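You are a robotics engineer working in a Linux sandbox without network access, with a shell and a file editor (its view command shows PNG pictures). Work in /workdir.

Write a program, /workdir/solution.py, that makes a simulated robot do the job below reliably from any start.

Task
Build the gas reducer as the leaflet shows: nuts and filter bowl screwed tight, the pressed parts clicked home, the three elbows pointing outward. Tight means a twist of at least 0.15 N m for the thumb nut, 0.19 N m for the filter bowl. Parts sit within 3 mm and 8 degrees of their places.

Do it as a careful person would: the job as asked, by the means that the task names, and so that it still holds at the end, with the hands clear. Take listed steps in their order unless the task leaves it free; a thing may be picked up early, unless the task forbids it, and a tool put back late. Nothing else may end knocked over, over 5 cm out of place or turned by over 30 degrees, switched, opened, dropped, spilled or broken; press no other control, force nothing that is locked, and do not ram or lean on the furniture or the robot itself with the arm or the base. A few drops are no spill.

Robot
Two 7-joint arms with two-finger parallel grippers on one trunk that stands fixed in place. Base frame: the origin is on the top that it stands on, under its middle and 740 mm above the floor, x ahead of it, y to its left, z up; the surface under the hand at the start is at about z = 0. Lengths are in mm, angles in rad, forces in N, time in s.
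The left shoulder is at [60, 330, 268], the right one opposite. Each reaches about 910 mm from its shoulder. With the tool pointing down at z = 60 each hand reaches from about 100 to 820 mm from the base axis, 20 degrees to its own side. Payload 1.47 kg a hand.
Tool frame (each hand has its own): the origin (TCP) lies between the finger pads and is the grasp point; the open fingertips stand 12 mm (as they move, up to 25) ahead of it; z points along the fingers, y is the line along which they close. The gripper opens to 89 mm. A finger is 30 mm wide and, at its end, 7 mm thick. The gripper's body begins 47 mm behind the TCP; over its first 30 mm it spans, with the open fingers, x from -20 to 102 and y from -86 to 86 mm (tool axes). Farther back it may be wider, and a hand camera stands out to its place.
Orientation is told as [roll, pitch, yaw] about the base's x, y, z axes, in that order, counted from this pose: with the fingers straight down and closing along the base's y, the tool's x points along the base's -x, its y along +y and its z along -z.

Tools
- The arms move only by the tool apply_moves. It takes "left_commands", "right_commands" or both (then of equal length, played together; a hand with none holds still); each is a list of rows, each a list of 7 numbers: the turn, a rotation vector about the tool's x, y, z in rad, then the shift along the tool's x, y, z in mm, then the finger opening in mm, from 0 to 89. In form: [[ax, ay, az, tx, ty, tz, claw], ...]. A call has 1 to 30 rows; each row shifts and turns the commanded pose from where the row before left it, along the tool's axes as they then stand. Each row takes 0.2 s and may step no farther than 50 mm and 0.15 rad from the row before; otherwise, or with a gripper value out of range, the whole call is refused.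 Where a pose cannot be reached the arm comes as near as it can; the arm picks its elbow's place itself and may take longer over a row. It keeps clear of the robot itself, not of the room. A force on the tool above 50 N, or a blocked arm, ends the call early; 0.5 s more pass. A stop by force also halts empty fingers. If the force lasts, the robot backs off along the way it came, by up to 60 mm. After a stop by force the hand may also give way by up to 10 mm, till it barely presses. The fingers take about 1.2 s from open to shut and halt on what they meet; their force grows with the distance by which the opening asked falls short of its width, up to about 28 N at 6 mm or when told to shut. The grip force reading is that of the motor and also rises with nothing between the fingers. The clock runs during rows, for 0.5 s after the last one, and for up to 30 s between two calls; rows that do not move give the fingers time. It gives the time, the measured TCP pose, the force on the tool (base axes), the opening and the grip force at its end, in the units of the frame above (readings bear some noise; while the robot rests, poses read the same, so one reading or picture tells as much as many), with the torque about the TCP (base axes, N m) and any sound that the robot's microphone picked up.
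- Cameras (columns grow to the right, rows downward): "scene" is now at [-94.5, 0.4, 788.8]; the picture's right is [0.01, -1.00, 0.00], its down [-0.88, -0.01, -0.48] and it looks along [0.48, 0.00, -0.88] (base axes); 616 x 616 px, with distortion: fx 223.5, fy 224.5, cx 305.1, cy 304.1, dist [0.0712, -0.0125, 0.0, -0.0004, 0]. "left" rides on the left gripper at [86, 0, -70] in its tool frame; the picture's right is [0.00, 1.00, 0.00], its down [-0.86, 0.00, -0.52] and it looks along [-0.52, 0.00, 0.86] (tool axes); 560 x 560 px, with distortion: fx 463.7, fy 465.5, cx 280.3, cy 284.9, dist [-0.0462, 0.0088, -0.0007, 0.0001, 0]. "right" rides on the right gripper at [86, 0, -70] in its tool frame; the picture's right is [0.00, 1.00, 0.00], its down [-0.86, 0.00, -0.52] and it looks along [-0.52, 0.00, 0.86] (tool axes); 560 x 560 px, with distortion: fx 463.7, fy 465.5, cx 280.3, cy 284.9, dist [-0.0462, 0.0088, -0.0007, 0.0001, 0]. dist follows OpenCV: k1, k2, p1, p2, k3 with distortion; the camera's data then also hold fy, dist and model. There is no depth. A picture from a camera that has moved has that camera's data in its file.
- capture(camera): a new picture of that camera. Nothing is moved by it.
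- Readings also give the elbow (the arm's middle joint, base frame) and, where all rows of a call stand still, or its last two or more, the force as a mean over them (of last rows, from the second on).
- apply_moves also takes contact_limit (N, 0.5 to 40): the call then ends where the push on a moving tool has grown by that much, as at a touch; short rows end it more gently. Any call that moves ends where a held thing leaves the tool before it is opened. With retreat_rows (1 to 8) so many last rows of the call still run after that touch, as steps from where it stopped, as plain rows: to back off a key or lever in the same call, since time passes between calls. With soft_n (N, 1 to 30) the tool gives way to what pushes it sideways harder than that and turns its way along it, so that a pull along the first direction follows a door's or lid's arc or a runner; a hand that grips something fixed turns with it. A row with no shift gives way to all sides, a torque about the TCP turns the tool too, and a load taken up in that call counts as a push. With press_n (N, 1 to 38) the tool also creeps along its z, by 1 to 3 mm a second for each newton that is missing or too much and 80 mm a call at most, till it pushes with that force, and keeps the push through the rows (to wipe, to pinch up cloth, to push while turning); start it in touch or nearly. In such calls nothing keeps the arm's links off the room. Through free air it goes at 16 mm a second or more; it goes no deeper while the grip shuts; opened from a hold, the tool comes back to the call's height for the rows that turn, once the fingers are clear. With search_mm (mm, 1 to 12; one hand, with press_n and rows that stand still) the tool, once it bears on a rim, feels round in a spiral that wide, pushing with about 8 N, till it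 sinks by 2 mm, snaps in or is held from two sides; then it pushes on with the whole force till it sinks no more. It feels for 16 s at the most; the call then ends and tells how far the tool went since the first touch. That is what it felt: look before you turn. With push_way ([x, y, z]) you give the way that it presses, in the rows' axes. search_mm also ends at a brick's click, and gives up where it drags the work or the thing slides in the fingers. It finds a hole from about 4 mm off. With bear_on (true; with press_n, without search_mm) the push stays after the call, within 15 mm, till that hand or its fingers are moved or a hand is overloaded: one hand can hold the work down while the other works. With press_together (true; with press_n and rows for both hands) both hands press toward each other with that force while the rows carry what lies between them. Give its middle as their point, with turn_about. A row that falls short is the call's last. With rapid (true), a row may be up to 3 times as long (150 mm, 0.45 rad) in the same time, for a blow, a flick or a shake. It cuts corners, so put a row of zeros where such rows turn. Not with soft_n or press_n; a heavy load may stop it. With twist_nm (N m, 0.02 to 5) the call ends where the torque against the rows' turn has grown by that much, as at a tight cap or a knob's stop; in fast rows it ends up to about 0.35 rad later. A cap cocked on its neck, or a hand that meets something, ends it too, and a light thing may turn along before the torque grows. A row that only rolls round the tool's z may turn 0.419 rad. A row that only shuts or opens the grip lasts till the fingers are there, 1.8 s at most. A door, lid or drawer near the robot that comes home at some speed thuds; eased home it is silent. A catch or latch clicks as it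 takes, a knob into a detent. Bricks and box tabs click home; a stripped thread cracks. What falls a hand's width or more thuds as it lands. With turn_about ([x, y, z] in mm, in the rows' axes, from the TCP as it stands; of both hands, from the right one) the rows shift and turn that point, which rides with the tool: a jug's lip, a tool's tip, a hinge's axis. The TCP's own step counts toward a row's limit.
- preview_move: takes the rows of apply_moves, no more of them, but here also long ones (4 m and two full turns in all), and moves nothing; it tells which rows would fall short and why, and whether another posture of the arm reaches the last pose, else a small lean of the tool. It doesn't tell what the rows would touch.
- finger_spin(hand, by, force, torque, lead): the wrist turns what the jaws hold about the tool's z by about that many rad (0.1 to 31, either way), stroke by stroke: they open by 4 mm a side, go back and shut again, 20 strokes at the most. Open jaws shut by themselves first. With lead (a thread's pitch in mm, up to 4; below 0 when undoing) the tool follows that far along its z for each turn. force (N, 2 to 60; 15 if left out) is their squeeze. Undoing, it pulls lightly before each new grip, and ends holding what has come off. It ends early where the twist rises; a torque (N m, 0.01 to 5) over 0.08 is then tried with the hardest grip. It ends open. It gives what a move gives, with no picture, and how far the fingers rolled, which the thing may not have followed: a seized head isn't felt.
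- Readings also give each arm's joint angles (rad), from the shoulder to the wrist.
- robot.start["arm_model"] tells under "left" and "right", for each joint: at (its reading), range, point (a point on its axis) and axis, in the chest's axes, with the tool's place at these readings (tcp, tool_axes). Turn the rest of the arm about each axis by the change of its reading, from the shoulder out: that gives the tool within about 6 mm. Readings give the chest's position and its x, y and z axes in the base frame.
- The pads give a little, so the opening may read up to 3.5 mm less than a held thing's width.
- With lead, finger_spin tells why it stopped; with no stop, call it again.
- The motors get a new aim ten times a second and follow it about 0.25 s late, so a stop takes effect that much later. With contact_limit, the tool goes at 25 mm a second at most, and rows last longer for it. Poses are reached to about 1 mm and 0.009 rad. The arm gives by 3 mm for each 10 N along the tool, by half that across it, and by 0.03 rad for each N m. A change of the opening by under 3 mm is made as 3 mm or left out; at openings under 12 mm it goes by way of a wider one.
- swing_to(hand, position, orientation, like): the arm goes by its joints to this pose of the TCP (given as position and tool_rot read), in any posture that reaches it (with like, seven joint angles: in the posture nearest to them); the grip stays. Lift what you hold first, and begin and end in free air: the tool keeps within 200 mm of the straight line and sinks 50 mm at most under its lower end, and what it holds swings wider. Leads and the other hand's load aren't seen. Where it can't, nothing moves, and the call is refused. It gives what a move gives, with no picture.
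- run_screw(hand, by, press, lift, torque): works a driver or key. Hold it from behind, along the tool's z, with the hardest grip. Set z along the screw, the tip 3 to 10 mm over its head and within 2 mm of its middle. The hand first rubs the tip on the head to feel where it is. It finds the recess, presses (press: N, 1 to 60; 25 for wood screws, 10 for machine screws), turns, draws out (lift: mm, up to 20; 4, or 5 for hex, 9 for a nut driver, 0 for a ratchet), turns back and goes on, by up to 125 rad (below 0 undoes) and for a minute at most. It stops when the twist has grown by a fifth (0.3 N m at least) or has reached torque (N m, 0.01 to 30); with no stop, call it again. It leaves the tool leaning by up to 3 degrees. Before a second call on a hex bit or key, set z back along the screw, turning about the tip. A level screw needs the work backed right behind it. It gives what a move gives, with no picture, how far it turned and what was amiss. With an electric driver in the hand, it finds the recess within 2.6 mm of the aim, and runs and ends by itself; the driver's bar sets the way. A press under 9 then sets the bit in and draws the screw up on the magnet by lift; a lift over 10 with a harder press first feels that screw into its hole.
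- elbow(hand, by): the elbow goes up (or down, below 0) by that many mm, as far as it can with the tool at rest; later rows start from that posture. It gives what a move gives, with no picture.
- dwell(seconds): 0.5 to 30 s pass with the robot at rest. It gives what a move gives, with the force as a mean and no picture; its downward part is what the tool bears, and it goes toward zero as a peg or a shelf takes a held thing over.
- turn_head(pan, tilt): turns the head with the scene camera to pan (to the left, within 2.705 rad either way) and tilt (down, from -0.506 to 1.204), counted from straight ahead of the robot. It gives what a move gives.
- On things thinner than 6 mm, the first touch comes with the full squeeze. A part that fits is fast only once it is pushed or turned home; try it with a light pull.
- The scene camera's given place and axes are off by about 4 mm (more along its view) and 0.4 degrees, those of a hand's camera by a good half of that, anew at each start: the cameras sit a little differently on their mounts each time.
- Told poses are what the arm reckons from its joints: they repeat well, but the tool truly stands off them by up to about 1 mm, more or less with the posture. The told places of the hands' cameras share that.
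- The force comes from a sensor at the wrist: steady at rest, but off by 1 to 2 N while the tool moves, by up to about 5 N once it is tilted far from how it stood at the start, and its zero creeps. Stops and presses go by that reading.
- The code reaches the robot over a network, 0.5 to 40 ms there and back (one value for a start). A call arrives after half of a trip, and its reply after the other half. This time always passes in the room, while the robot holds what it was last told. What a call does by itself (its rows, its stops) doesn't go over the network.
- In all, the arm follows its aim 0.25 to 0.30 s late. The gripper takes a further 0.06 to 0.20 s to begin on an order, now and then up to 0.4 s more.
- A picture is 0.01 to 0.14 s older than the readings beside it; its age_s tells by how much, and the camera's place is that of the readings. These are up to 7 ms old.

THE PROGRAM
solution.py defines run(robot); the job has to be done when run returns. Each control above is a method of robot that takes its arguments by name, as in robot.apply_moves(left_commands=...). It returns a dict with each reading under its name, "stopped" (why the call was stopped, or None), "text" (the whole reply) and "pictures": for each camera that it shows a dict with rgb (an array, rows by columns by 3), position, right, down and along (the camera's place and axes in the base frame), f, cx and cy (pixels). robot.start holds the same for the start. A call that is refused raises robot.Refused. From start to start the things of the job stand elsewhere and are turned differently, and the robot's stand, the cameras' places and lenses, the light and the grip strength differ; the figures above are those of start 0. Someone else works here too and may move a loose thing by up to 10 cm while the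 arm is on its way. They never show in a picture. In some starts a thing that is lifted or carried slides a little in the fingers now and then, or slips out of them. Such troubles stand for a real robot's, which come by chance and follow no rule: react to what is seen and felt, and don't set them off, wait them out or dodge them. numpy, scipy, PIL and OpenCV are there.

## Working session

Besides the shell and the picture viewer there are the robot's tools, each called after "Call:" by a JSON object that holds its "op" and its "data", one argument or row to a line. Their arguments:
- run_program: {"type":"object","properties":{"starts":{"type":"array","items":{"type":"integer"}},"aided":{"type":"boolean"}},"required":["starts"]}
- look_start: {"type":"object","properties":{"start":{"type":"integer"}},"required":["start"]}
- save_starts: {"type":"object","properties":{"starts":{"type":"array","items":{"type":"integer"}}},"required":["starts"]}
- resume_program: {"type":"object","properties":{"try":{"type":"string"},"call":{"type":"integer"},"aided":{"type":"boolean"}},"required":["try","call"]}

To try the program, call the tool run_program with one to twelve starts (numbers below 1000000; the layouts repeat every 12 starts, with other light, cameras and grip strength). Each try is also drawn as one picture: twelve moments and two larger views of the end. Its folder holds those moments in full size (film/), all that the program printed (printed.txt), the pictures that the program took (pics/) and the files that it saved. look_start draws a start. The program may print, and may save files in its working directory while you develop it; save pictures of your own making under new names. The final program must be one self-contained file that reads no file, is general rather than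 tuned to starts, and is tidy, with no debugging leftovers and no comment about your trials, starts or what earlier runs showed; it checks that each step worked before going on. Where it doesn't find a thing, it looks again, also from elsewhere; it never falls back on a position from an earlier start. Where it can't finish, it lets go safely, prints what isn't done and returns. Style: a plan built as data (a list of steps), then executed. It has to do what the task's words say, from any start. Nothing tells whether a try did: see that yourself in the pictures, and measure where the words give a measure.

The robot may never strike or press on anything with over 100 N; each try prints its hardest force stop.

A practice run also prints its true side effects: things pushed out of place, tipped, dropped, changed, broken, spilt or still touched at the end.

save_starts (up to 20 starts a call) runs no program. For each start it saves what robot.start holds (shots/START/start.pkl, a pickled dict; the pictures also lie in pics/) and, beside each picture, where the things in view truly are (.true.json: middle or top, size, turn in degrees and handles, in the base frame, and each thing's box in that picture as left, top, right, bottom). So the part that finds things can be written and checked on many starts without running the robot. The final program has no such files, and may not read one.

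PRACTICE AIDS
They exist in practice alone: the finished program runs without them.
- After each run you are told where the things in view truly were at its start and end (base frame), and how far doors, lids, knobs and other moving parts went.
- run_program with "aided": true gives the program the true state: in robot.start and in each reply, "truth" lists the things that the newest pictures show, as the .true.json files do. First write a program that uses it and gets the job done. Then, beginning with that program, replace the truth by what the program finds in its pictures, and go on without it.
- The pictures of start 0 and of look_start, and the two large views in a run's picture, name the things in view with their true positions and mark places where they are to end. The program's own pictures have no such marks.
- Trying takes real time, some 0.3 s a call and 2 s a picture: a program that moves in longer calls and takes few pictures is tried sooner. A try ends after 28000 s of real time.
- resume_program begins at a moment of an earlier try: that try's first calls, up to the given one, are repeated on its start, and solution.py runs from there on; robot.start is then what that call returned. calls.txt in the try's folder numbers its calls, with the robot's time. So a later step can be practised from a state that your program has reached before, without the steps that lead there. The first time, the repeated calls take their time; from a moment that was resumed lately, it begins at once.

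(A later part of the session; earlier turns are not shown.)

```bash
cd /workdir && ls dev dev/src runs && wc -l dev/src/* && cat dev/src/00_head.py dev/src/10_geometry.py dev/src/15_shapes.py
```

```text
dev:
base0.py
build.sh
cal0.pkl
cal0z.pkl
e1.py
e2.py
e3.py
e4.py
fitbody.py
fitparts.py
harness.py
mont.py
src
testscan.py
tools.py

dev/src:
00_head.py
10_geometry.py
15_shapes.py
20_view.py
30_models.py
35_scan.py
40_motion.py
45_plan.py
50_bench.py
60_job.py

runs:
002_start0
003_start0
004_start0
005_start0
006_start0
006_start12
006_start2
007_start1
008_start10
008_start11
008_start13
008_start3
008_start4
008_start6
008_start7
008_start9
   12 dev/src/00_head.py
   94 dev/src/10_geometry.py
  153 dev/src/15_shapes.py
  232 dev/src/20_view.py
  128 dev/src/30_models.py
  188 dev/src/35_scan.py
  283 dev/src/40_motion.py
   37 dev/src/45_plan.py
  208 dev/src/50_bench.py
  380 dev/src/60_job.py
 1715 total
"""Builds the gas reducer as its leaflet shows."""

import itertools
from dataclasses import dataclass, field
from functools import cached_property, lru_cache

import cv2
import numpy as np
from scipy import ndimage
from scipy.spatial import ConvexHull, cKDTree
from scipy.spatial.transform import Rotation

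# ---------------------------------------------------------------- geometry

EX, EY, EZ = np.eye(3)
DOWN = np.diag([-1.0, 1.0, -1.0])


def first(entry):
    return entry[0]


def vec(*values):
    return np.array(values, float)


def norm(v):
    return float(np.linalg.norm(v))


def unit(v):
    return v / np.maximum(np.linalg.norm(v, axis=-1, keepdims=True), 1e-12)


def wrap(angle, period=2 * np.pi):
    return (angle + period / 2) % period - period / 2


def turn(rotvec):
    return cv2.Rodrigues(np.asarray(rotvec, float))[0]


def rotvec(R):
    return Rotation.from_matrix(R).as_rotvec()


def angle_between(a, b):
    return float(np.arccos(np.clip(unit(a) @ unit(b), -1, 1)))


def heading(v):
    return float(np.arctan2(v[1], v[0]))


def yaws(count):
    return np.arange(count) * 2 * np.pi / count


def swing(a, b):
    """The shortest turn that takes direction a to direction b."""
    return turn(unit(np.cross(a, b)) * angle_between(a, b))


def attitude(yaw, tilt=0.0):
    """Tool axes; a positive tilt raises the camera's side of the hand."""
    return turn(EZ * yaw) @ turn(EY * tilt) @ DOWN


class Pose:
    def __init__(self, p=(0, 0, 0), R=None):
        self.p = np.array(p, float)
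        self.R = np.eye(3) if R is None else np.array(R, float)

    def __call__(self, points):
        return np.asarray(points, float) @ self.R.T + self.p

    def __matmul__(self, other):
        return Pose(self(other.p), self.R @ other.R)

    @property
    def inv(self):
        return Pose(-self.R.T @ self.p, self.R.T)

    @property
    def axis(self):
        return self.R[:, 2]

    @property
    def yaw(self):
        return heading(self.R[:, 1]) - np.pi / 2

    def shifted(self, by):
        return Pose(self.p + by, self.R)

    def raised(self, by):
        return self.shifted(EZ * by)

    def turned(self, by, about):
        Q = turn(by)
        return Pose(about + Q @ (self.p - about), Q @ self.R)


def flat_pose(x, y, z=0.0, yaw=0.0):
    return Pose((x, y, z), turn(EZ * yaw))


# ---------------------------------------------------------------- shapes

@dataclass
class Piece:
    """A skin of quadrilaterals: corners[i, j] is corner j of ring i, rings counted from the underside."""
    corners: np.ndarray
    colour: str
    smooth: bool = True
    drawn: bool = True

    def at(self, pose):
        return Piece(pose(self.corners), self.colour, self.smooth, self.drawn)

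    @cached_property
    def dots(self):
        """The corners, and further points along the long edges."""
        here = self.corners.reshape(-1, 3)
        return np.vstack([here] + [spread(here, np.roll(self.corners, 1, k).reshape(-1, 3), 15)[0] for k in (0, 1)])


def lathe(colour, profile, x=0.0, y=0.0, sides=None, drawn=True):
    """A turned piece from (radius, height) pairs that run out along the underside, up, and in along the top."""
    r, z = np.array(profile, float).T
    count = sides or (24 if r.max() < 14 else 48)
    a = np.arange(count) * 2 * np.pi / count
    r = r * (1 if sides else 1 + 3.3 / count ** 2)
    corners = np.stack([np.outer(r, np.cos(a)) + x, np.outer(r, np.sin(a)) + y, np.outer(z, np.ones(count))], -1)
    return Piece(corners, colour, not sides, drawn)


def rod(colour, radius, z0, z1, x=0.0, y=0.0, bevel=0.0, **options):
    edge = [(radius, z1 - bevel), (radius - bevel, z1)] if bevel else [(radius, z1)]
    return lathe(colour, [(0, z0), (radius, z0), *edge, (0, z1)], x, y, **options)


def tube(colour, inner, outer, z0, z1, x=0.0, y=0.0):
    half = (z0 + z1) / 2
    return lathe(colour, [(inner, half), (inner, z0), (outer, z0), (outer, z1), (inner, z1), (inner, half)], x, y)


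def brick(colour, x0, x1, y0, y1, z0, z1, drawn=True):
    (x0, x1), (y0, y1) = sorted((x0, x1)), sorted((y0, y1))
    ring = np.array([(x0, y0), (x1, y0), (x1, y1), (x0, y1)], float)
    middle = np.tile(ring.mean(0), (4, 1))
    rings = [np.c_[xy, np.full(4, z)] for xy, z in ((middle, z0), (ring, z0), (ring, z1), (middle, z1))]
    return Piece(np.array(rings), colour, False, drawn)


def wedge(colour, toe, heel, half_width, z0, z1):
    """A piece that rises along x from its toe to its upright heel."""
    piece = brick(colour, toe, heel, -half_width, half_width, z0, z1)
    piece.corners[2:, :, 0] = heel - (heel - piece.corners[2:, :, 0]) * 0.005
    return piece


def spread(starts, ends, spacing):
    """Evenly spaced points on line segments, with the segment and the length that each stands for."""
    lengths = np.linalg.norm(ends - starts, axis=1)
    counts = np.where(lengths > 0.05, np.maximum(1, np.round(lengths / spacing)), 0).astype(int)
    owner = np.repeat(np.arange(len(starts)), counts)
    share = (np.arange(counts.sum()) - np.repeat(np.cumsum(counts) - counts, counts) + 0.5) / counts[owner]
    return starts[owner] + (ends - starts)[owner] * share[:, None], owner, (lengths / np.maximum(counts, 1))[owner]


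class Shape:
    def __init__(self, *pieces, spacing=1.6):
        self.pieces, self.spacing = pieces, spacing
        quads, normals, colours, edges = [], [], [], []
        for piece in pieces:
            here, beside = piece.corners, np.roll(piece.corners, -1, 1)
            quad = np.stack([here[:-1], beside[:-1], beside[1:], here[1:]], 2)
            normal = unit(np.cross(quad[:, :, 2] - quad[:, :, 0], quad[:, :, 3] - quad[:, :, 1]))
            quads.append(quad.reshape(-1, 4, 3))
            normals.append(normal.reshape(-1, 3))
            colours += [piece.colour] * len(quads[-1])
            rings = (here[1:-1], beside[1:-1], normal[:-1], normal[1:], True)
            seams = (here[:-1], here[1:], np.roll(normal, 1, 1), normal, not piece.smooth)
            for *arrays, creased in (rings, seams) if piece.drawn else ():
                a, b, left, right = (array.reshape(-1, 3) for array in arrays)
                points, i, lengths = spread(a, b, spacing)
                sharp = creased & ((left * right).sum(1) < 0.8)
                edges.append((points, unit(b - a)[i], left[i], right[i], sharp[i], lengths))
        self.quads, self.normals = np.vstack(quads), np.vstack(normals)
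        self.palette, self.colours = np.unique(colours, return_inverse=True)
        self.points, self.ways, self.left, self.right, self.sharp, self.lengths = map(np.concatenate, zip(*edges))
        self.corners = np.unique(self.quads.reshape(-1, 3).round(2), axis=0)
        self.middle = (self.corners.min(0) + self.corners.max(0)) / 2
        self.half = self.corners.max(0) - self.middle
        self.radius = float(np.linalg.norm(self.corners - self.middle, axis=1).max())

    @cached_property
    def patches(self):
        """Points spread over the surface, with their normals, colours and areas."""
        a, b, c, d = self.quads.transpose(1, 0, 2)
        low, high = (a + b) / 2, (c + d) / 2
        middles, strip, heights = spread(low, high, self.spacing)
        share = np.linalg.norm(middles - low[strip], axis=1) / np.linalg.norm(high - low, axis=1)[strip]
        starts, ends = (u[strip] + (v - u)[strip] * share[:, None] for u, v in ((a, d), (b, c)))
        points, row, widths = spread(starts, ends, self.spacing)
        return points, self.normals[strip[row]], self.colours[strip[row]], widths * heights[row]

    def thinned(self, spacing):
        points = np.r_[self.corners, self.points, self.patches[0]]
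        return points[np.unique((points / spacing).round(), axis=0, return_index=True)[1]]

    @cached_property
    def balls(self):
        points = self.thinned(5)
        return np.c_[points, np.zeros(len(points))]

    @cached_property
    def tree(self):
        return cKDTree(self.thinned(1.5))

    @cached_property
    def weight_centre(self):
        points, _, _, areas = self.patches
        return np.average(points, 0, areas)

    def resting(self, R, xy, floor=0.0):
        """The pose, turned by R, that has the middle over xy and the lowest point on the floor."""
        return Pose((*(xy[:2] - (R @ self.middle)[:2]), floor - (self.corners @ R[2]).min()), R)

    def hides(self, eye, points):
        """Which points lie behind this shape as seen from the eye, all in the shape's own frame."""
        hidden = np.zeros(len(points), bool)
        sight = points - eye
        reach = np.linalg.norm(sight, axis=1)
        sight = sight / reach[:, None]
        near = np.flatnonzero(np.linalg.norm(np.cross(sight, self.middle - eye), axis=1) < self.radius)
        offsets = ((self.quads[:, 0] - eye) * self.normals).sum(1)
        facing = offsets < 0
        corners, normals, offsets = unit(self.quads[facing] - eye), self.normals[facing], offsets[facing]
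        centres = unit(corners.sum(1))
        i, j = np.nonzero(sight[near] @ centres.T >= np.einsum("qck,qk->qc", corners, centres).min(1))
        i = near[i]
        walls = np.cross(corners, np.roll(corners, -1, 1))
        inside = (np.einsum("nck,nk->nc", walls[j], sight[i]) <= 1e-12).all(1)
        slope = np.minimum((normals[j] * sight[i]).sum(1), -1e-9)
        hidden[i[inside & (offsets[j] / slope < reach[i] - 0.7)]] = True
        return hidden


@lru_cache(maxsize=64)
def finger_shape(opening, margin=0.0):
    tip, half, m = tip_reach(opening), opening / 2, margin
    return Shape(*(brick("black", -wide - m, wide + m, side * (half + inner - m), side * (half + outer + m),
                         tip - back, tip - front + m)
                   for side in (-1, 1)
                   for wide, inner, outer, front, back in ((15, 0, 6.5, 0, 41), (8, 6, 12.5, 10, 41),
                                                           (16, 0, 19, 39, 75), (8, 12, 48, 44, 85))))
```

```bash
cd /workdir && cat dev/src/20_view.py dev/src/30_models.py
```

```text
# ---------------------------------------------------------------- pictures

LENS_PLACE = vec(86, 0, -70)
LENS_WAY = unit(vec(-0.52, 0, 0.86))
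LENS_TILT = angle_between(LENS_WAY, EZ)
TONES = np.array([(1 / 3, 1 / 3, 1 / 3), (1.5, -1.5, 0), (0.5, 0.5, -1)], np.float32)  # lightness, red, yellow

# Each colour runs from shade to glare through these tints (see View.tints).
COLOURS = {
    "wood": [(-1.1, 0.02, 0.03), (0, 0, 0), (0.25, -0.02, -0.03)],
    "brass": [(-1.9, 0.25, 0.6), (-1, 0.22, 0.85), (-0.6, 0.07, 0.48), (0.2, 0.05, 0.44), (0.45, -0.13, 0.2),
              (0.55, -0.16, -0.2)],
    "yellow": [(-0.5, 0.1, 1.2), (0, 0.06, 1.1), (0.1, 0.05, 0.8), (0.3, 0, 0.5)],
    "green": [(-1.2, -0.45, 0.1), (-0.4, -0.66, 0.12), (0, -0.4, -0.08)],
    "red": [(-1.3, 0.6, -0.15), (-0.7, 0.8, -0.12), (-0.6, 0.6, -0.18), (-0.2, 0.4, -0.2)],
    "orange": [(-1.3, 0.5, 0.5), (-0.8, 0.33, 0.2), (0.1, 0.3, 0.18), (0.4, 0.08, 0.06)],
    "blue": [(-1.7, -0.35, -0.5), (-0.7, -0.52, -0.65), (-0.6, -0.36, -0.48), (-0.1, -0.3, -0.42)],
    "grey": [(-0.9, -0.14, -0.23), (0.55, -0.17, -0.26)],
    "black": [(-2.1, -0.1, -0.17), (-0.7, -0.15, -0.27)],
    "slate": [(-1.4, -0.16, -0.26), (-0.3, -0.19, -0.3)],
    "white": [(-0.2, -0.13, -0.19), (0.5, -0.14, -0.22)],
}
TINT_SPREAD, TINT_LEAST, TINT_MOST = vec(0.36, 0.06, 0.09), vec(-2.6, -1, -0.9), vec(1, 1.2, 1.7)


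def tint_cells(tints):
    cells = (np.clip(tints, TINT_LEAST, TINT_MOST) - TINT_LEAST) * (3 / TINT_SPREAD)
    return tuple(np.moveaxis(cells.round().astype(np.int16), -1, 0))


@lru_cache(maxsize=None)
def likeness_table(colour):
    line = np.array(COLOURS[colour], float)
    elsewhere = np.ones(np.add(tint_cells(TINT_MOST), 1), bool)
    elsewhere[tint_cells(spread(line[:-1], line[1:], 0.01)[0])] = False
    return np.exp(-(ndimage.distance_transform_edt(elsewhere) / 5) ** 3).astype(np.float32)


def viewpoint(target, distance, yaw, tilt=LENS_TILT):
    """The tool pose from which the hand's camera has the target in the middle of its picture."""
    R = attitude(yaw, tilt)
    return Pose(target - R @ (LENS_PLACE + LENS_WAY * distance), R)


@dataclass
class Mount:
    """How a camera truly sits, in the frame in which it is told to sit, and how it shows the table's wood."""
    error: Pose = field(default_factory=Pose)
    wood: tuple = (5.0, 0.16, 0.28)


class View:
    def __init__(self, picture, mount, tool=None, opening=None):
        self.rgb = np.ascontiguousarray(picture["rgb"], np.uint8)
        u, _, v = np.linalg.svd(np.array([picture[name] for name in ("right", "down", "along")], float).T)
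        self.told = Pose(picture["position"], u @ v)
        self.focal = vec(picture["f"], picture.get("fy", picture["f"]))
        self.centre = vec(picture["cx"], picture["cy"])
        self.dist = np.array(picture.get("dist", np.zeros(5)), float)
        self.size = vec(*self.rgb.shape[1::-1])
        self.mount, self.tool, self.opening = mount, tool, opening

    @property
    def pose(self):
        return self.told @ self.mount.error

    def pixels(self, local):
        depth = np.maximum(local[..., 2], 1.0)
        x, y = np.clip(local[..., 0] / depth, -1.6, 1.6), np.clip(local[..., 1] / depth, -1.6, 1.6)
        k1, k2, p1, p2, k3 = self.dist
        r = x * x + y * y
        gain = 1 + r * (k1 + r * (k2 + r * k3))
        bent = (x * gain + 2 * p1 * x * y + p2 * (r + 2 * x * x), y * gain + p1 * (r + 2 * y * y) + 2 * p2 * x * y)
        return np.stack(bent, -1) * self.focal + self.centre

    def project(self, points):
        return self.pixels(self.pose.inv(points))

    def rays(self, pixels):
        ideal = (np.asarray(pixels, float).reshape(-1, 1, 2) - self.centre) / self.focal
        flat = cv2.undistortPoints(ideal, np.eye(3), self.dist)[:, 0]
        return unit(np.c_[flat, np.ones(len(flat))]) @ self.pose.R.T

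    def on_level(self, pixels, height=0.0):
        rays, eye = self.rays(pixels), self.pose.p
        return eye + rays * ((height - eye[2]) / np.minimum(rays[:, 2:], -1e-3))

    @cached_property
    def soft(self):
        return cv2.GaussianBlur(self.rgb.astype(np.float32), (0, 0), 0.6)

    @cached_property
    def tints(self):
        """Lightness, red over green and green over blue: logarithms, counted from those of the table's wood."""
        red, green, blue = np.log(cv2.GaussianBlur(self.soft, (0, 0), 0.6) + 8).transpose(2, 0, 1)
        tints = np.dstack([green, red - green, green - blue])
        wooden = (np.abs(tints - (5.0, 0.16, 0.28)) < (0.7, 0.1, 0.1)).all(2)
        if wooden.mean() > 0.08:
            self.mount.wood = np.median(tints[wooden], axis=0)
        return tint_cells(tints - self.mount.wood)

    def likeness(self, colour):
        return likeness_table(colour)[self.tints]

    def covered(self, pieces, margin):
        """A mask of the pixels within the margin of any of the (piece, pose) pairs."""
        mask = np.zeros(self.rgb.shape[:2], np.uint8)
        for piece, pose in pieces:
            local = (self.pose.inv @ pose)(piece.dots)
            local = local[(np.abs(local[:, :2]) < 1.6 * local[:, 2:]).all(1)]
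            if len(local) > 2:
                cv2.fillConvexPoly(mask, cv2.convexHull(self.pixels(local).round().astype(np.int32)), 1)
        return cv2.dilate(mask, np.ones((2 * margin + 1,) * 2)) > 0

    @property
    def fingers(self):
        return [(finger_shape(round(self.opening * 2) / 2, 0.9), self.tool)] if self.tool else []

    def sample(self, image, pixels):
        if not pixels.size:
            return np.zeros(pixels.shape[:-1] + image.shape[2:])
        flat = pixels.reshape(-1, pixels.shape[-2], 2).astype(np.float32)
        values = cv2.remap(image, flat, None, cv2.INTER_LINEAR, borderMode=cv2.BORDER_REPLICATE)
        return values.reshape(pixels.shape[:-1] + image.shape[2:])

    def sees(self, points, things=()):
        """Which points are in the picture and hidden neither by the fingers nor by the (shape, pose) pairs."""
        pixels = self.project(points)
        seen = ((pixels > 3) & (pixels < self.size - 4)).all(1) & (self.pose.inv(points)[:, 2] > 20)
        for shape, pose in [*things, *self.fingers]:
            back = pose.inv
            seen[seen] = ~shape.hides(back(self.pose.p), back(points[seen]))
        return seen

    def contour(self, shape, pose, others=()):
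        """The indices of the shape's edge points that show as an outline or a crease."""
        sight = unit(pose.inv(self.pose.p) - shape.points)
        left, right = (sight * shape.left).sum(1) > 0, (sight * shape.right).sum(1) > 0
        picks = np.flatnonzero((left != right) | (shape.sharp & left))
        return picks[self.sees(pose(shape.points[picks]), [(shape, pose), *others])]

    def edge_profiles(self, points, ways, reach):
        """The strength of the picture's edges across each projected edge point, in steps of half a pixel."""
        pixels = self.project(points)
        along = self.project(points + ways * 0.1) - pixels
        scale = np.linalg.norm(along, axis=1) * 10
        along = unit(along)
        across = along[:, ::-1] * (-1, 1)
        offsets = np.arange(-round(reach * 2) - 2, round(reach * 2) + 3) / 2
        lines = pixels[:, None] + across[:, None] * offsets[:, None]
        rgb = sum(self.sample(self.soft, lines + along[:, None] * s) for s in (-1.3, 0, 1.3)) / 3
        level = ndimage.uniform_filter1d(rgb, 15, axis=1, mode="nearest")[:, 1:-1] + 18
        change = ((rgb[:, 2:] - rgb[:, :-2]) / level) @ TONES.T
        return pixels, across, scale, offsets[1:-1], np.linalg.norm(change, axis=2)

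    def match(self, shape, pose, picks, reach):
        """Pairs the picked edge points with the likeliest edge of the picture within reach."""
        points = shape.points[picks]
        pixels, across, scale, offsets, strength = self.edge_profiles(pose(points), shape.ways[picks] @ pose.R.T, reach)
        before, here, after = strength[:, :-2], strength[:, 1:-1], strength[:, 2:]
        liking = np.sqrt(here) * ((here >= before) & (here > after)) * np.exp(-(offsets[1:-1] / reach) ** 2)
        rows, best = np.arange(len(points)), liking.argmax(1)
        a, b, c = before[rows, best], here[rows, best], after[rows, best]
        shift = offsets[1:-1][best] + np.clip(0.25 * (a - c) / np.minimum(a - 2 * b + c, -1e-9), -0.25, 0.25)
        trust = np.clip((b - 0.015) / 0.06, 0, 1) * (liking[rows, best] > 0)
        return Matches(self, points, pixels + across * shift[:, None], across, trust, shape.lengths[picks] * scale)


@dataclass
class Matches:
    view: View
    points: np.ndarray
    pixels: np.ndarray
    across: np.ndarray
    trust: np.ndarray
    lengths: np.ndarray

    def misses(self, pose, error):
        local = ((self.view.pose @ error).inv @ pose)(self.points)
        return ((self.view.pixels(local) - self.pixels) * self.across).sum(1)


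@dataclass
class Fit:
    pose: Pose
    score: float
    shown: float


def fit(shape, pose, views, freedom, reaches=(8, 5, 3, 2), others=(), axes=None, mount=None):
    """Lays the shape's edges on those of the pictures.

    freedom is how far the pose is expected to be off: three shifts and three turns along the given axes.
    With mount, that camera's place on the hand is corrected as well. The score is the share of edges found.
    """
    axes = np.eye(3) if axes is None else axes
    sigma = np.r_[freedom, (3, 3, 3, 0.005, 0.005, 0.005) if mount else np.zeros(6)]
    free = np.flatnonzero(sigma)
    total = np.zeros(len(free))

    def moved(step):
        d = np.zeros(12)
        d[free] = step * sigma[free]
        there = pose.turned(axes @ d[3:6], pose(shape.middle)).shifted(axes @ d[:3])
        return there, Pose(d[6:9], turn(d[9:]))

    def misses(step):
        return np.concatenate([m.misses(*moved(step)) for m in matches])

    for reach in reaches:
        picks = [view.contour(shape, pose, others) for view in views]
        if sum(map(len, picks)) < 6:
            return Fit(pose, 0.0, 0.0)
        for _ in range(2):
            matches = [view.match(shape, pose, pick, reach) for view, pick in zip(views, picks)]
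            trust, lengths = (np.concatenate([getattr(m, name) for m in matches]) for name in ("trust", "lengths"))
            step = np.zeros(len(free))
            left = miss = misses(step)
            if not len(free):
                break
            J = np.stack([misses(row * 1e-3) - miss for row in np.eye(len(free))], 1) / 1e-3
            for _ in range(4):
                weight = 0.1 * trust * lengths / (1 + (left / (0.3 * reach)) ** 2) ** 2
                step = -np.linalg.solve((J.T * weight) @ J + np.eye(len(free)), (J.T * weight) @ miss + total)
                left = miss + J @ step
            total += step
            pose, error = moved(step)
            if mount:
                mount.error = mount.error @ error
    return Fit(pose, float((trust * lengths * np.exp(-(left / 1.4) ** 2)).sum() / lengths.sum()), float(lengths.sum()))


# ---------------------------------------------------------------- what stands on the table

# The body's frame: origin on the table under the middle of its rim, x toward the leaflet, y toward the filter.
STUDS = [(38.8, 38.8), (-38.8, -38.8), (-38.8, 38.8), (38.8, -38.8)]
INLET_PORT, SENSOR_PORT, GAS_PORT = (71.75, 18.8), (71.75, -18.8), (-71.7, 0.0)
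WATER_PORTS = [(21.9, -79.6), (-21.9, -79.6)]
VALVE_SEAT, FORKS, FILTER_POST = (0.0, 16.9), (0.0, -12.0), (0.0, 87.4)
PLATE_TOP, PORT_TOP, RIM_TOP = 6.4, 40.8, 58.5

BODY = Shape(
    brick("blue", -91.5, 91.5, -111.4, 121.3, 0, PLATE_TOP),
    *(rod("grey", 8, PLATE_TOP, 12, x, y, drawn=False) for x in (-79, 79) for y in (-99, 109)),
    rod("grey", 44, PLATE_TOP, 29.5, drawn=False),
    lathe("grey", [(0, 30), (47.65, 30), (47.65, RIM_TOP), (38.2, RIM_TOP), (36.7, 57), (36.7, 53.75),
                   (30.7, 53.75), (30.7, 30.1), (0, 30.1)]),
    *(rod("grey", 10.35, PLATE_TOP, RIM_TOP, *stud) for stud in STUDS),
    *(rod("grey", 2.9, RIM_TOP, 72, *stud, bevel=1) for stud in STUDS),
    *(brick("grey", 7.05 * side, 12.9 * side, -19.9, -4.1, 30.1, 45.8, drawn=False) for side in (-1, 1)),
    *(brick("grey", 7.05 * side, 12.9 * side, y, y + 3.4, 45.8, 52.6) for side in (-1, 1) for y in (-19.9, -7.5)),
    lathe("brass", [(11.85, 30.1), (11.85, 35.7), (7.7, 35.7), (6.45, 34.2), (6.45, 30.1)], *VALVE_SEAT),
    *(lathe("grey", [(11.15, 29), (11.15, PORT_TOP), (7.15, PORT_TOP), (5.85, 39.2), (5.85, 29)], *port)
      for port in (INLET_PORT, SENSOR_PORT, GAS_PORT, *WATER_PORTS)),
    *(brick("grey", *sides, PLATE_TOP, 29, drawn=False) for sides in
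      ((-34.35, 34.35, -91.5, -35), (-83.2, -35, -12.7, 12.7), (35, 84.7, -30.9, 30.9), (-18.4, 18.4, 35, 87.4))),
    brick("brass", -8, 8, 107, 119, 10, 26, drawn=False),
    rod("grey", 20.95, PLATE_TOP, 32, *FILTER_POST),
    rod("brass", 14.6, 32, 37.8, *FILTER_POST, bevel=1),
    rod("grey", 3.75, 37.8, 75.5, *FILTER_POST, bevel=1.3),
    spacing=3)

BLOCK_TOP = 14.0
BLOCK_HOLES = [(25.8, 0), (-25.8, 0), (25.8, 57.3), (-25.8, 57.3), (-25.8, -57.3)]
BLOCK = Shape(brick("slate", -51.6, 51.6, -90, 90, 0, BLOCK_TOP),
              *(lathe("slate", [(8, BLOCK_TOP), (5.85, BLOCK_TOP), (5.85, 5)], *hole) for hole in BLOCK_HOLES),
              spacing=3)

LEAFLET = Shape(wedge("white", 0, 150, 210, 0, 262), spacing=7)

ARM_FOOT = Shape(rod("white", 66, 0, 15), rod("white", 52, 15, 200), rod("white", 95, 200, 330),
                 brick("white", -95, 0, -25, 25, 0, 60), spacing=6)
ARM_LINK = Shape(lathe("white", [(80 * np.sin(a), -80 * np.cos(a)) for a in yaws(12)[:7]], sides=12), spacing=15)
HEAD_POLE = Shape(rod("grey", 51, 0, 60), rod("slate", 34, 60, 85), brick("slate", -35, 74, -27, 27, 85, 120),
                  rod("slate", 26, 0, 420).at(Pose((5, 0, 110), turn(EY * -0.35))), spacing=5)

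ALONG_X, ALONG_Y = turn(EY * np.pi / 2), turn(EX * np.pi / 2)


def stem(colour):
    return lathe(colour, [(0, 0), (4.3, 0), (5.4, 1.1), (5.4, 9)])


def elbow(colour, barb):
    return Shape(stem(colour), rod(colour, 9.1, 9, 32.9, bevel=2.2),
                 rod(colour, barb, 6, 30.2, bevel=0.8).at(Pose((0, 0, 22.8), ALONG_X)))


@dataclass
class Pinch:
    """Where the pads may close on a part: round its middle, along way (or any way across a round part)."""
    middle: tuple
    width: float
    depth: float  # how far the pads may reach past the middle
    way: tuple = None


@dataclass(eq=False)
class Kind:
    """A sort of part. Its frame is that of the assembly: z up, origin in the middle of the underside."""
    name: str
    shape: Shape
    pinches: list
    folds: int = 0  # how often it looks the same in one turn about z; 0 for a round part
    lies: bool = False  # whether it is likelier to lie than to stand

    @cached_property
    def rests(self):
        """The turns in which it can lie on a table, one for each steady side."""
        planes = ConvexHull(self.shape.corners).equations
        centre = self.shape.weight_centre
        heights = -planes @ np.r_[centre, 1]
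        feet = centre + planes[:, :3] * heights[:, None]
        steady = (np.c_[feet, np.ones(len(feet))] @ planes.T).max(1) < 0.01
        downs = []
        for down in planes[steady, :3][np.argsort(heights[steady])]:
            if self.folds != 1:
                down = turn(EZ * (wrap(heading(down), 2 * np.pi / (self.folds or 1e6)) - heading(down))) @ down
            if all(angle_between(down, other) > 0.5 for other in downs):
                downs.append(down)
        return [swing(down, -EZ) if down[2] < 0.9999 else DOWN for down in downs]


BUNG = Kind("inlet bung", Shape(stem("yellow"), rod("yellow", 8.75, 9, 24, bevel=1)), [Pinch((0, 0, 17), 17.5, 6.5)],
            lies=True)
SENSOR = Kind("temperature sensor",
              Shape(stem("brass"), rod("brass", 8.6, 9, 15), rod("green", 7.8, 15, 34.8, bevel=1.2)),
              [Pinch((0, 0, 27), 15.6, 6.5)], lies=True)
PIN = Kind("valve pin", Shape(rod("black", 5.85, 0, 2), rod("brass", 5.85, 2, 14.5, bevel=1)),
           [Pinch((0, 0, 11), 11.7, 4)])
LEVER = Kind("valve lever", Shape(brick("orange", -7.9, 36, -5.1, 5.1, 0, 7.5),
                                  rod("grey", 2.2, -13.8, 13.8).at(Pose((0, 0, 2.6), ALONG_Y))),
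             [Pinch((24, 0, 4.5), 10.2, 3.3, (0, 1, 0))], folds=1)
DIAPHRAGM = Kind("diaphragm", Shape(lathe("red", [(0, 0), (35.75, 0), (35.75, 2.2), (21.6, 2.2)]),
                                    rod("grey", 21.6, 2.2, 4), rod("grey", 8.35, 4, 22, bevel=1.5)),
                 [Pinch((0, 0, 15), 16.7, 7)])
SPRING = Kind("main spring", Shape(tube("blue", 9.3, 12.15, 0, 29.7)), [Pinch((0, 0, 21), 24.3, 9)])
SPRING_SEAT = Kind("spring seat", Shape(rod("brass", 7.8, 0, 5), rod("brass", 12.4, 5, 14, bevel=1.1)),
                   [Pinch((0, 0, 10), 24.9, 4.5)])
COVER = Kind("cover", Shape(lathe("grey", [(0, 0), (46.8, 0), (46.8, 6.3), (31.7, 6.3), (18.6, 17), (18.6, 43),
                                           (17.6, 44), (0, 44)]), rod("brass", 6.8, 44, 53, bevel=1),
                            *(tube("grey", 3.45, 10.2, 0, 6.3, *stud) for stud in STUDS),
                            *(wedge("grey", -45, -18, 1.3, 6.3, 22).at(flat_pose(0, 0, 0, yaw)) for yaw in yaws(4))),
             [Pinch((0, 0, 33), 37.4, 12, way) for way in ((1, 1, 0), (1, -1, 0))], folds=4)
NUT = Kind("thumb nut", Shape(tube("brass", 3.1, 6.2, 0, 2.8), tube("brass", 3.1, 10, 2.8, 13.2)),
           [Pinch((0, 0, 9), 19.9, 5.5)])
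CAP = Kind("adjuster cap", Shape(lathe("red", [(0, 9), (7.2, 9), (7.2, 0), (10.3, 0), (10.3, 11.9), (9, 13.2),
                                               (0, 13.2)])), [Pinch((0, 0, 8), 20.7, 5.5)])
ELEMENT = Kind("filter element", Shape(tube("grey", 4.6, 11.8, 0, 1.5), lathe("brass", [(11.5, 1.5), (11.5, 24.5)]),
                                       tube("grey", 4.6, 11.8, 24.5, 26)), [Pinch((0, 0, 18), 23.8, 8)])
MAGNET = Kind("ring magnet", Shape(tube("black", 4.6, 10.4, 0, 10)), [Pinch((0, 0, 6), 20.7, 4.3)])
BOWL = Kind("filter bowl", Shape(lathe("brass", [(0, 46), (15.2, 46), (15.2, 0), (18.75, 0), (18.75, 48.1),
                                                 (16.85, 50), (0, 50)])), [Pinch((0, 0, 37), 37.5, 12)], lies=True)
GAS_ELBOW, WATER_ELBOW = (
    Kind(name, elbow(colour, barb), [Pinch((0, 0, 24), 18.2, 10, (0, 1, 0)), Pinch((10.55, 0, 23.5), 39.3, 7, (1, 0, 0))],
         folds=1, lies=True) for name, colour, barb in (("gas elbow", "brass", 5.35), ("water elbow", "black", 6.65)))
KINDS = (BUNG, SENSOR, PIN, LEVER, DIAPHRAGM, SPRING, SPRING_SEAT, COVER, NUT, CAP, ELEMENT, MAGNET, BOWL,
         GAS_ELBOW, WATER_ELBOW)
```

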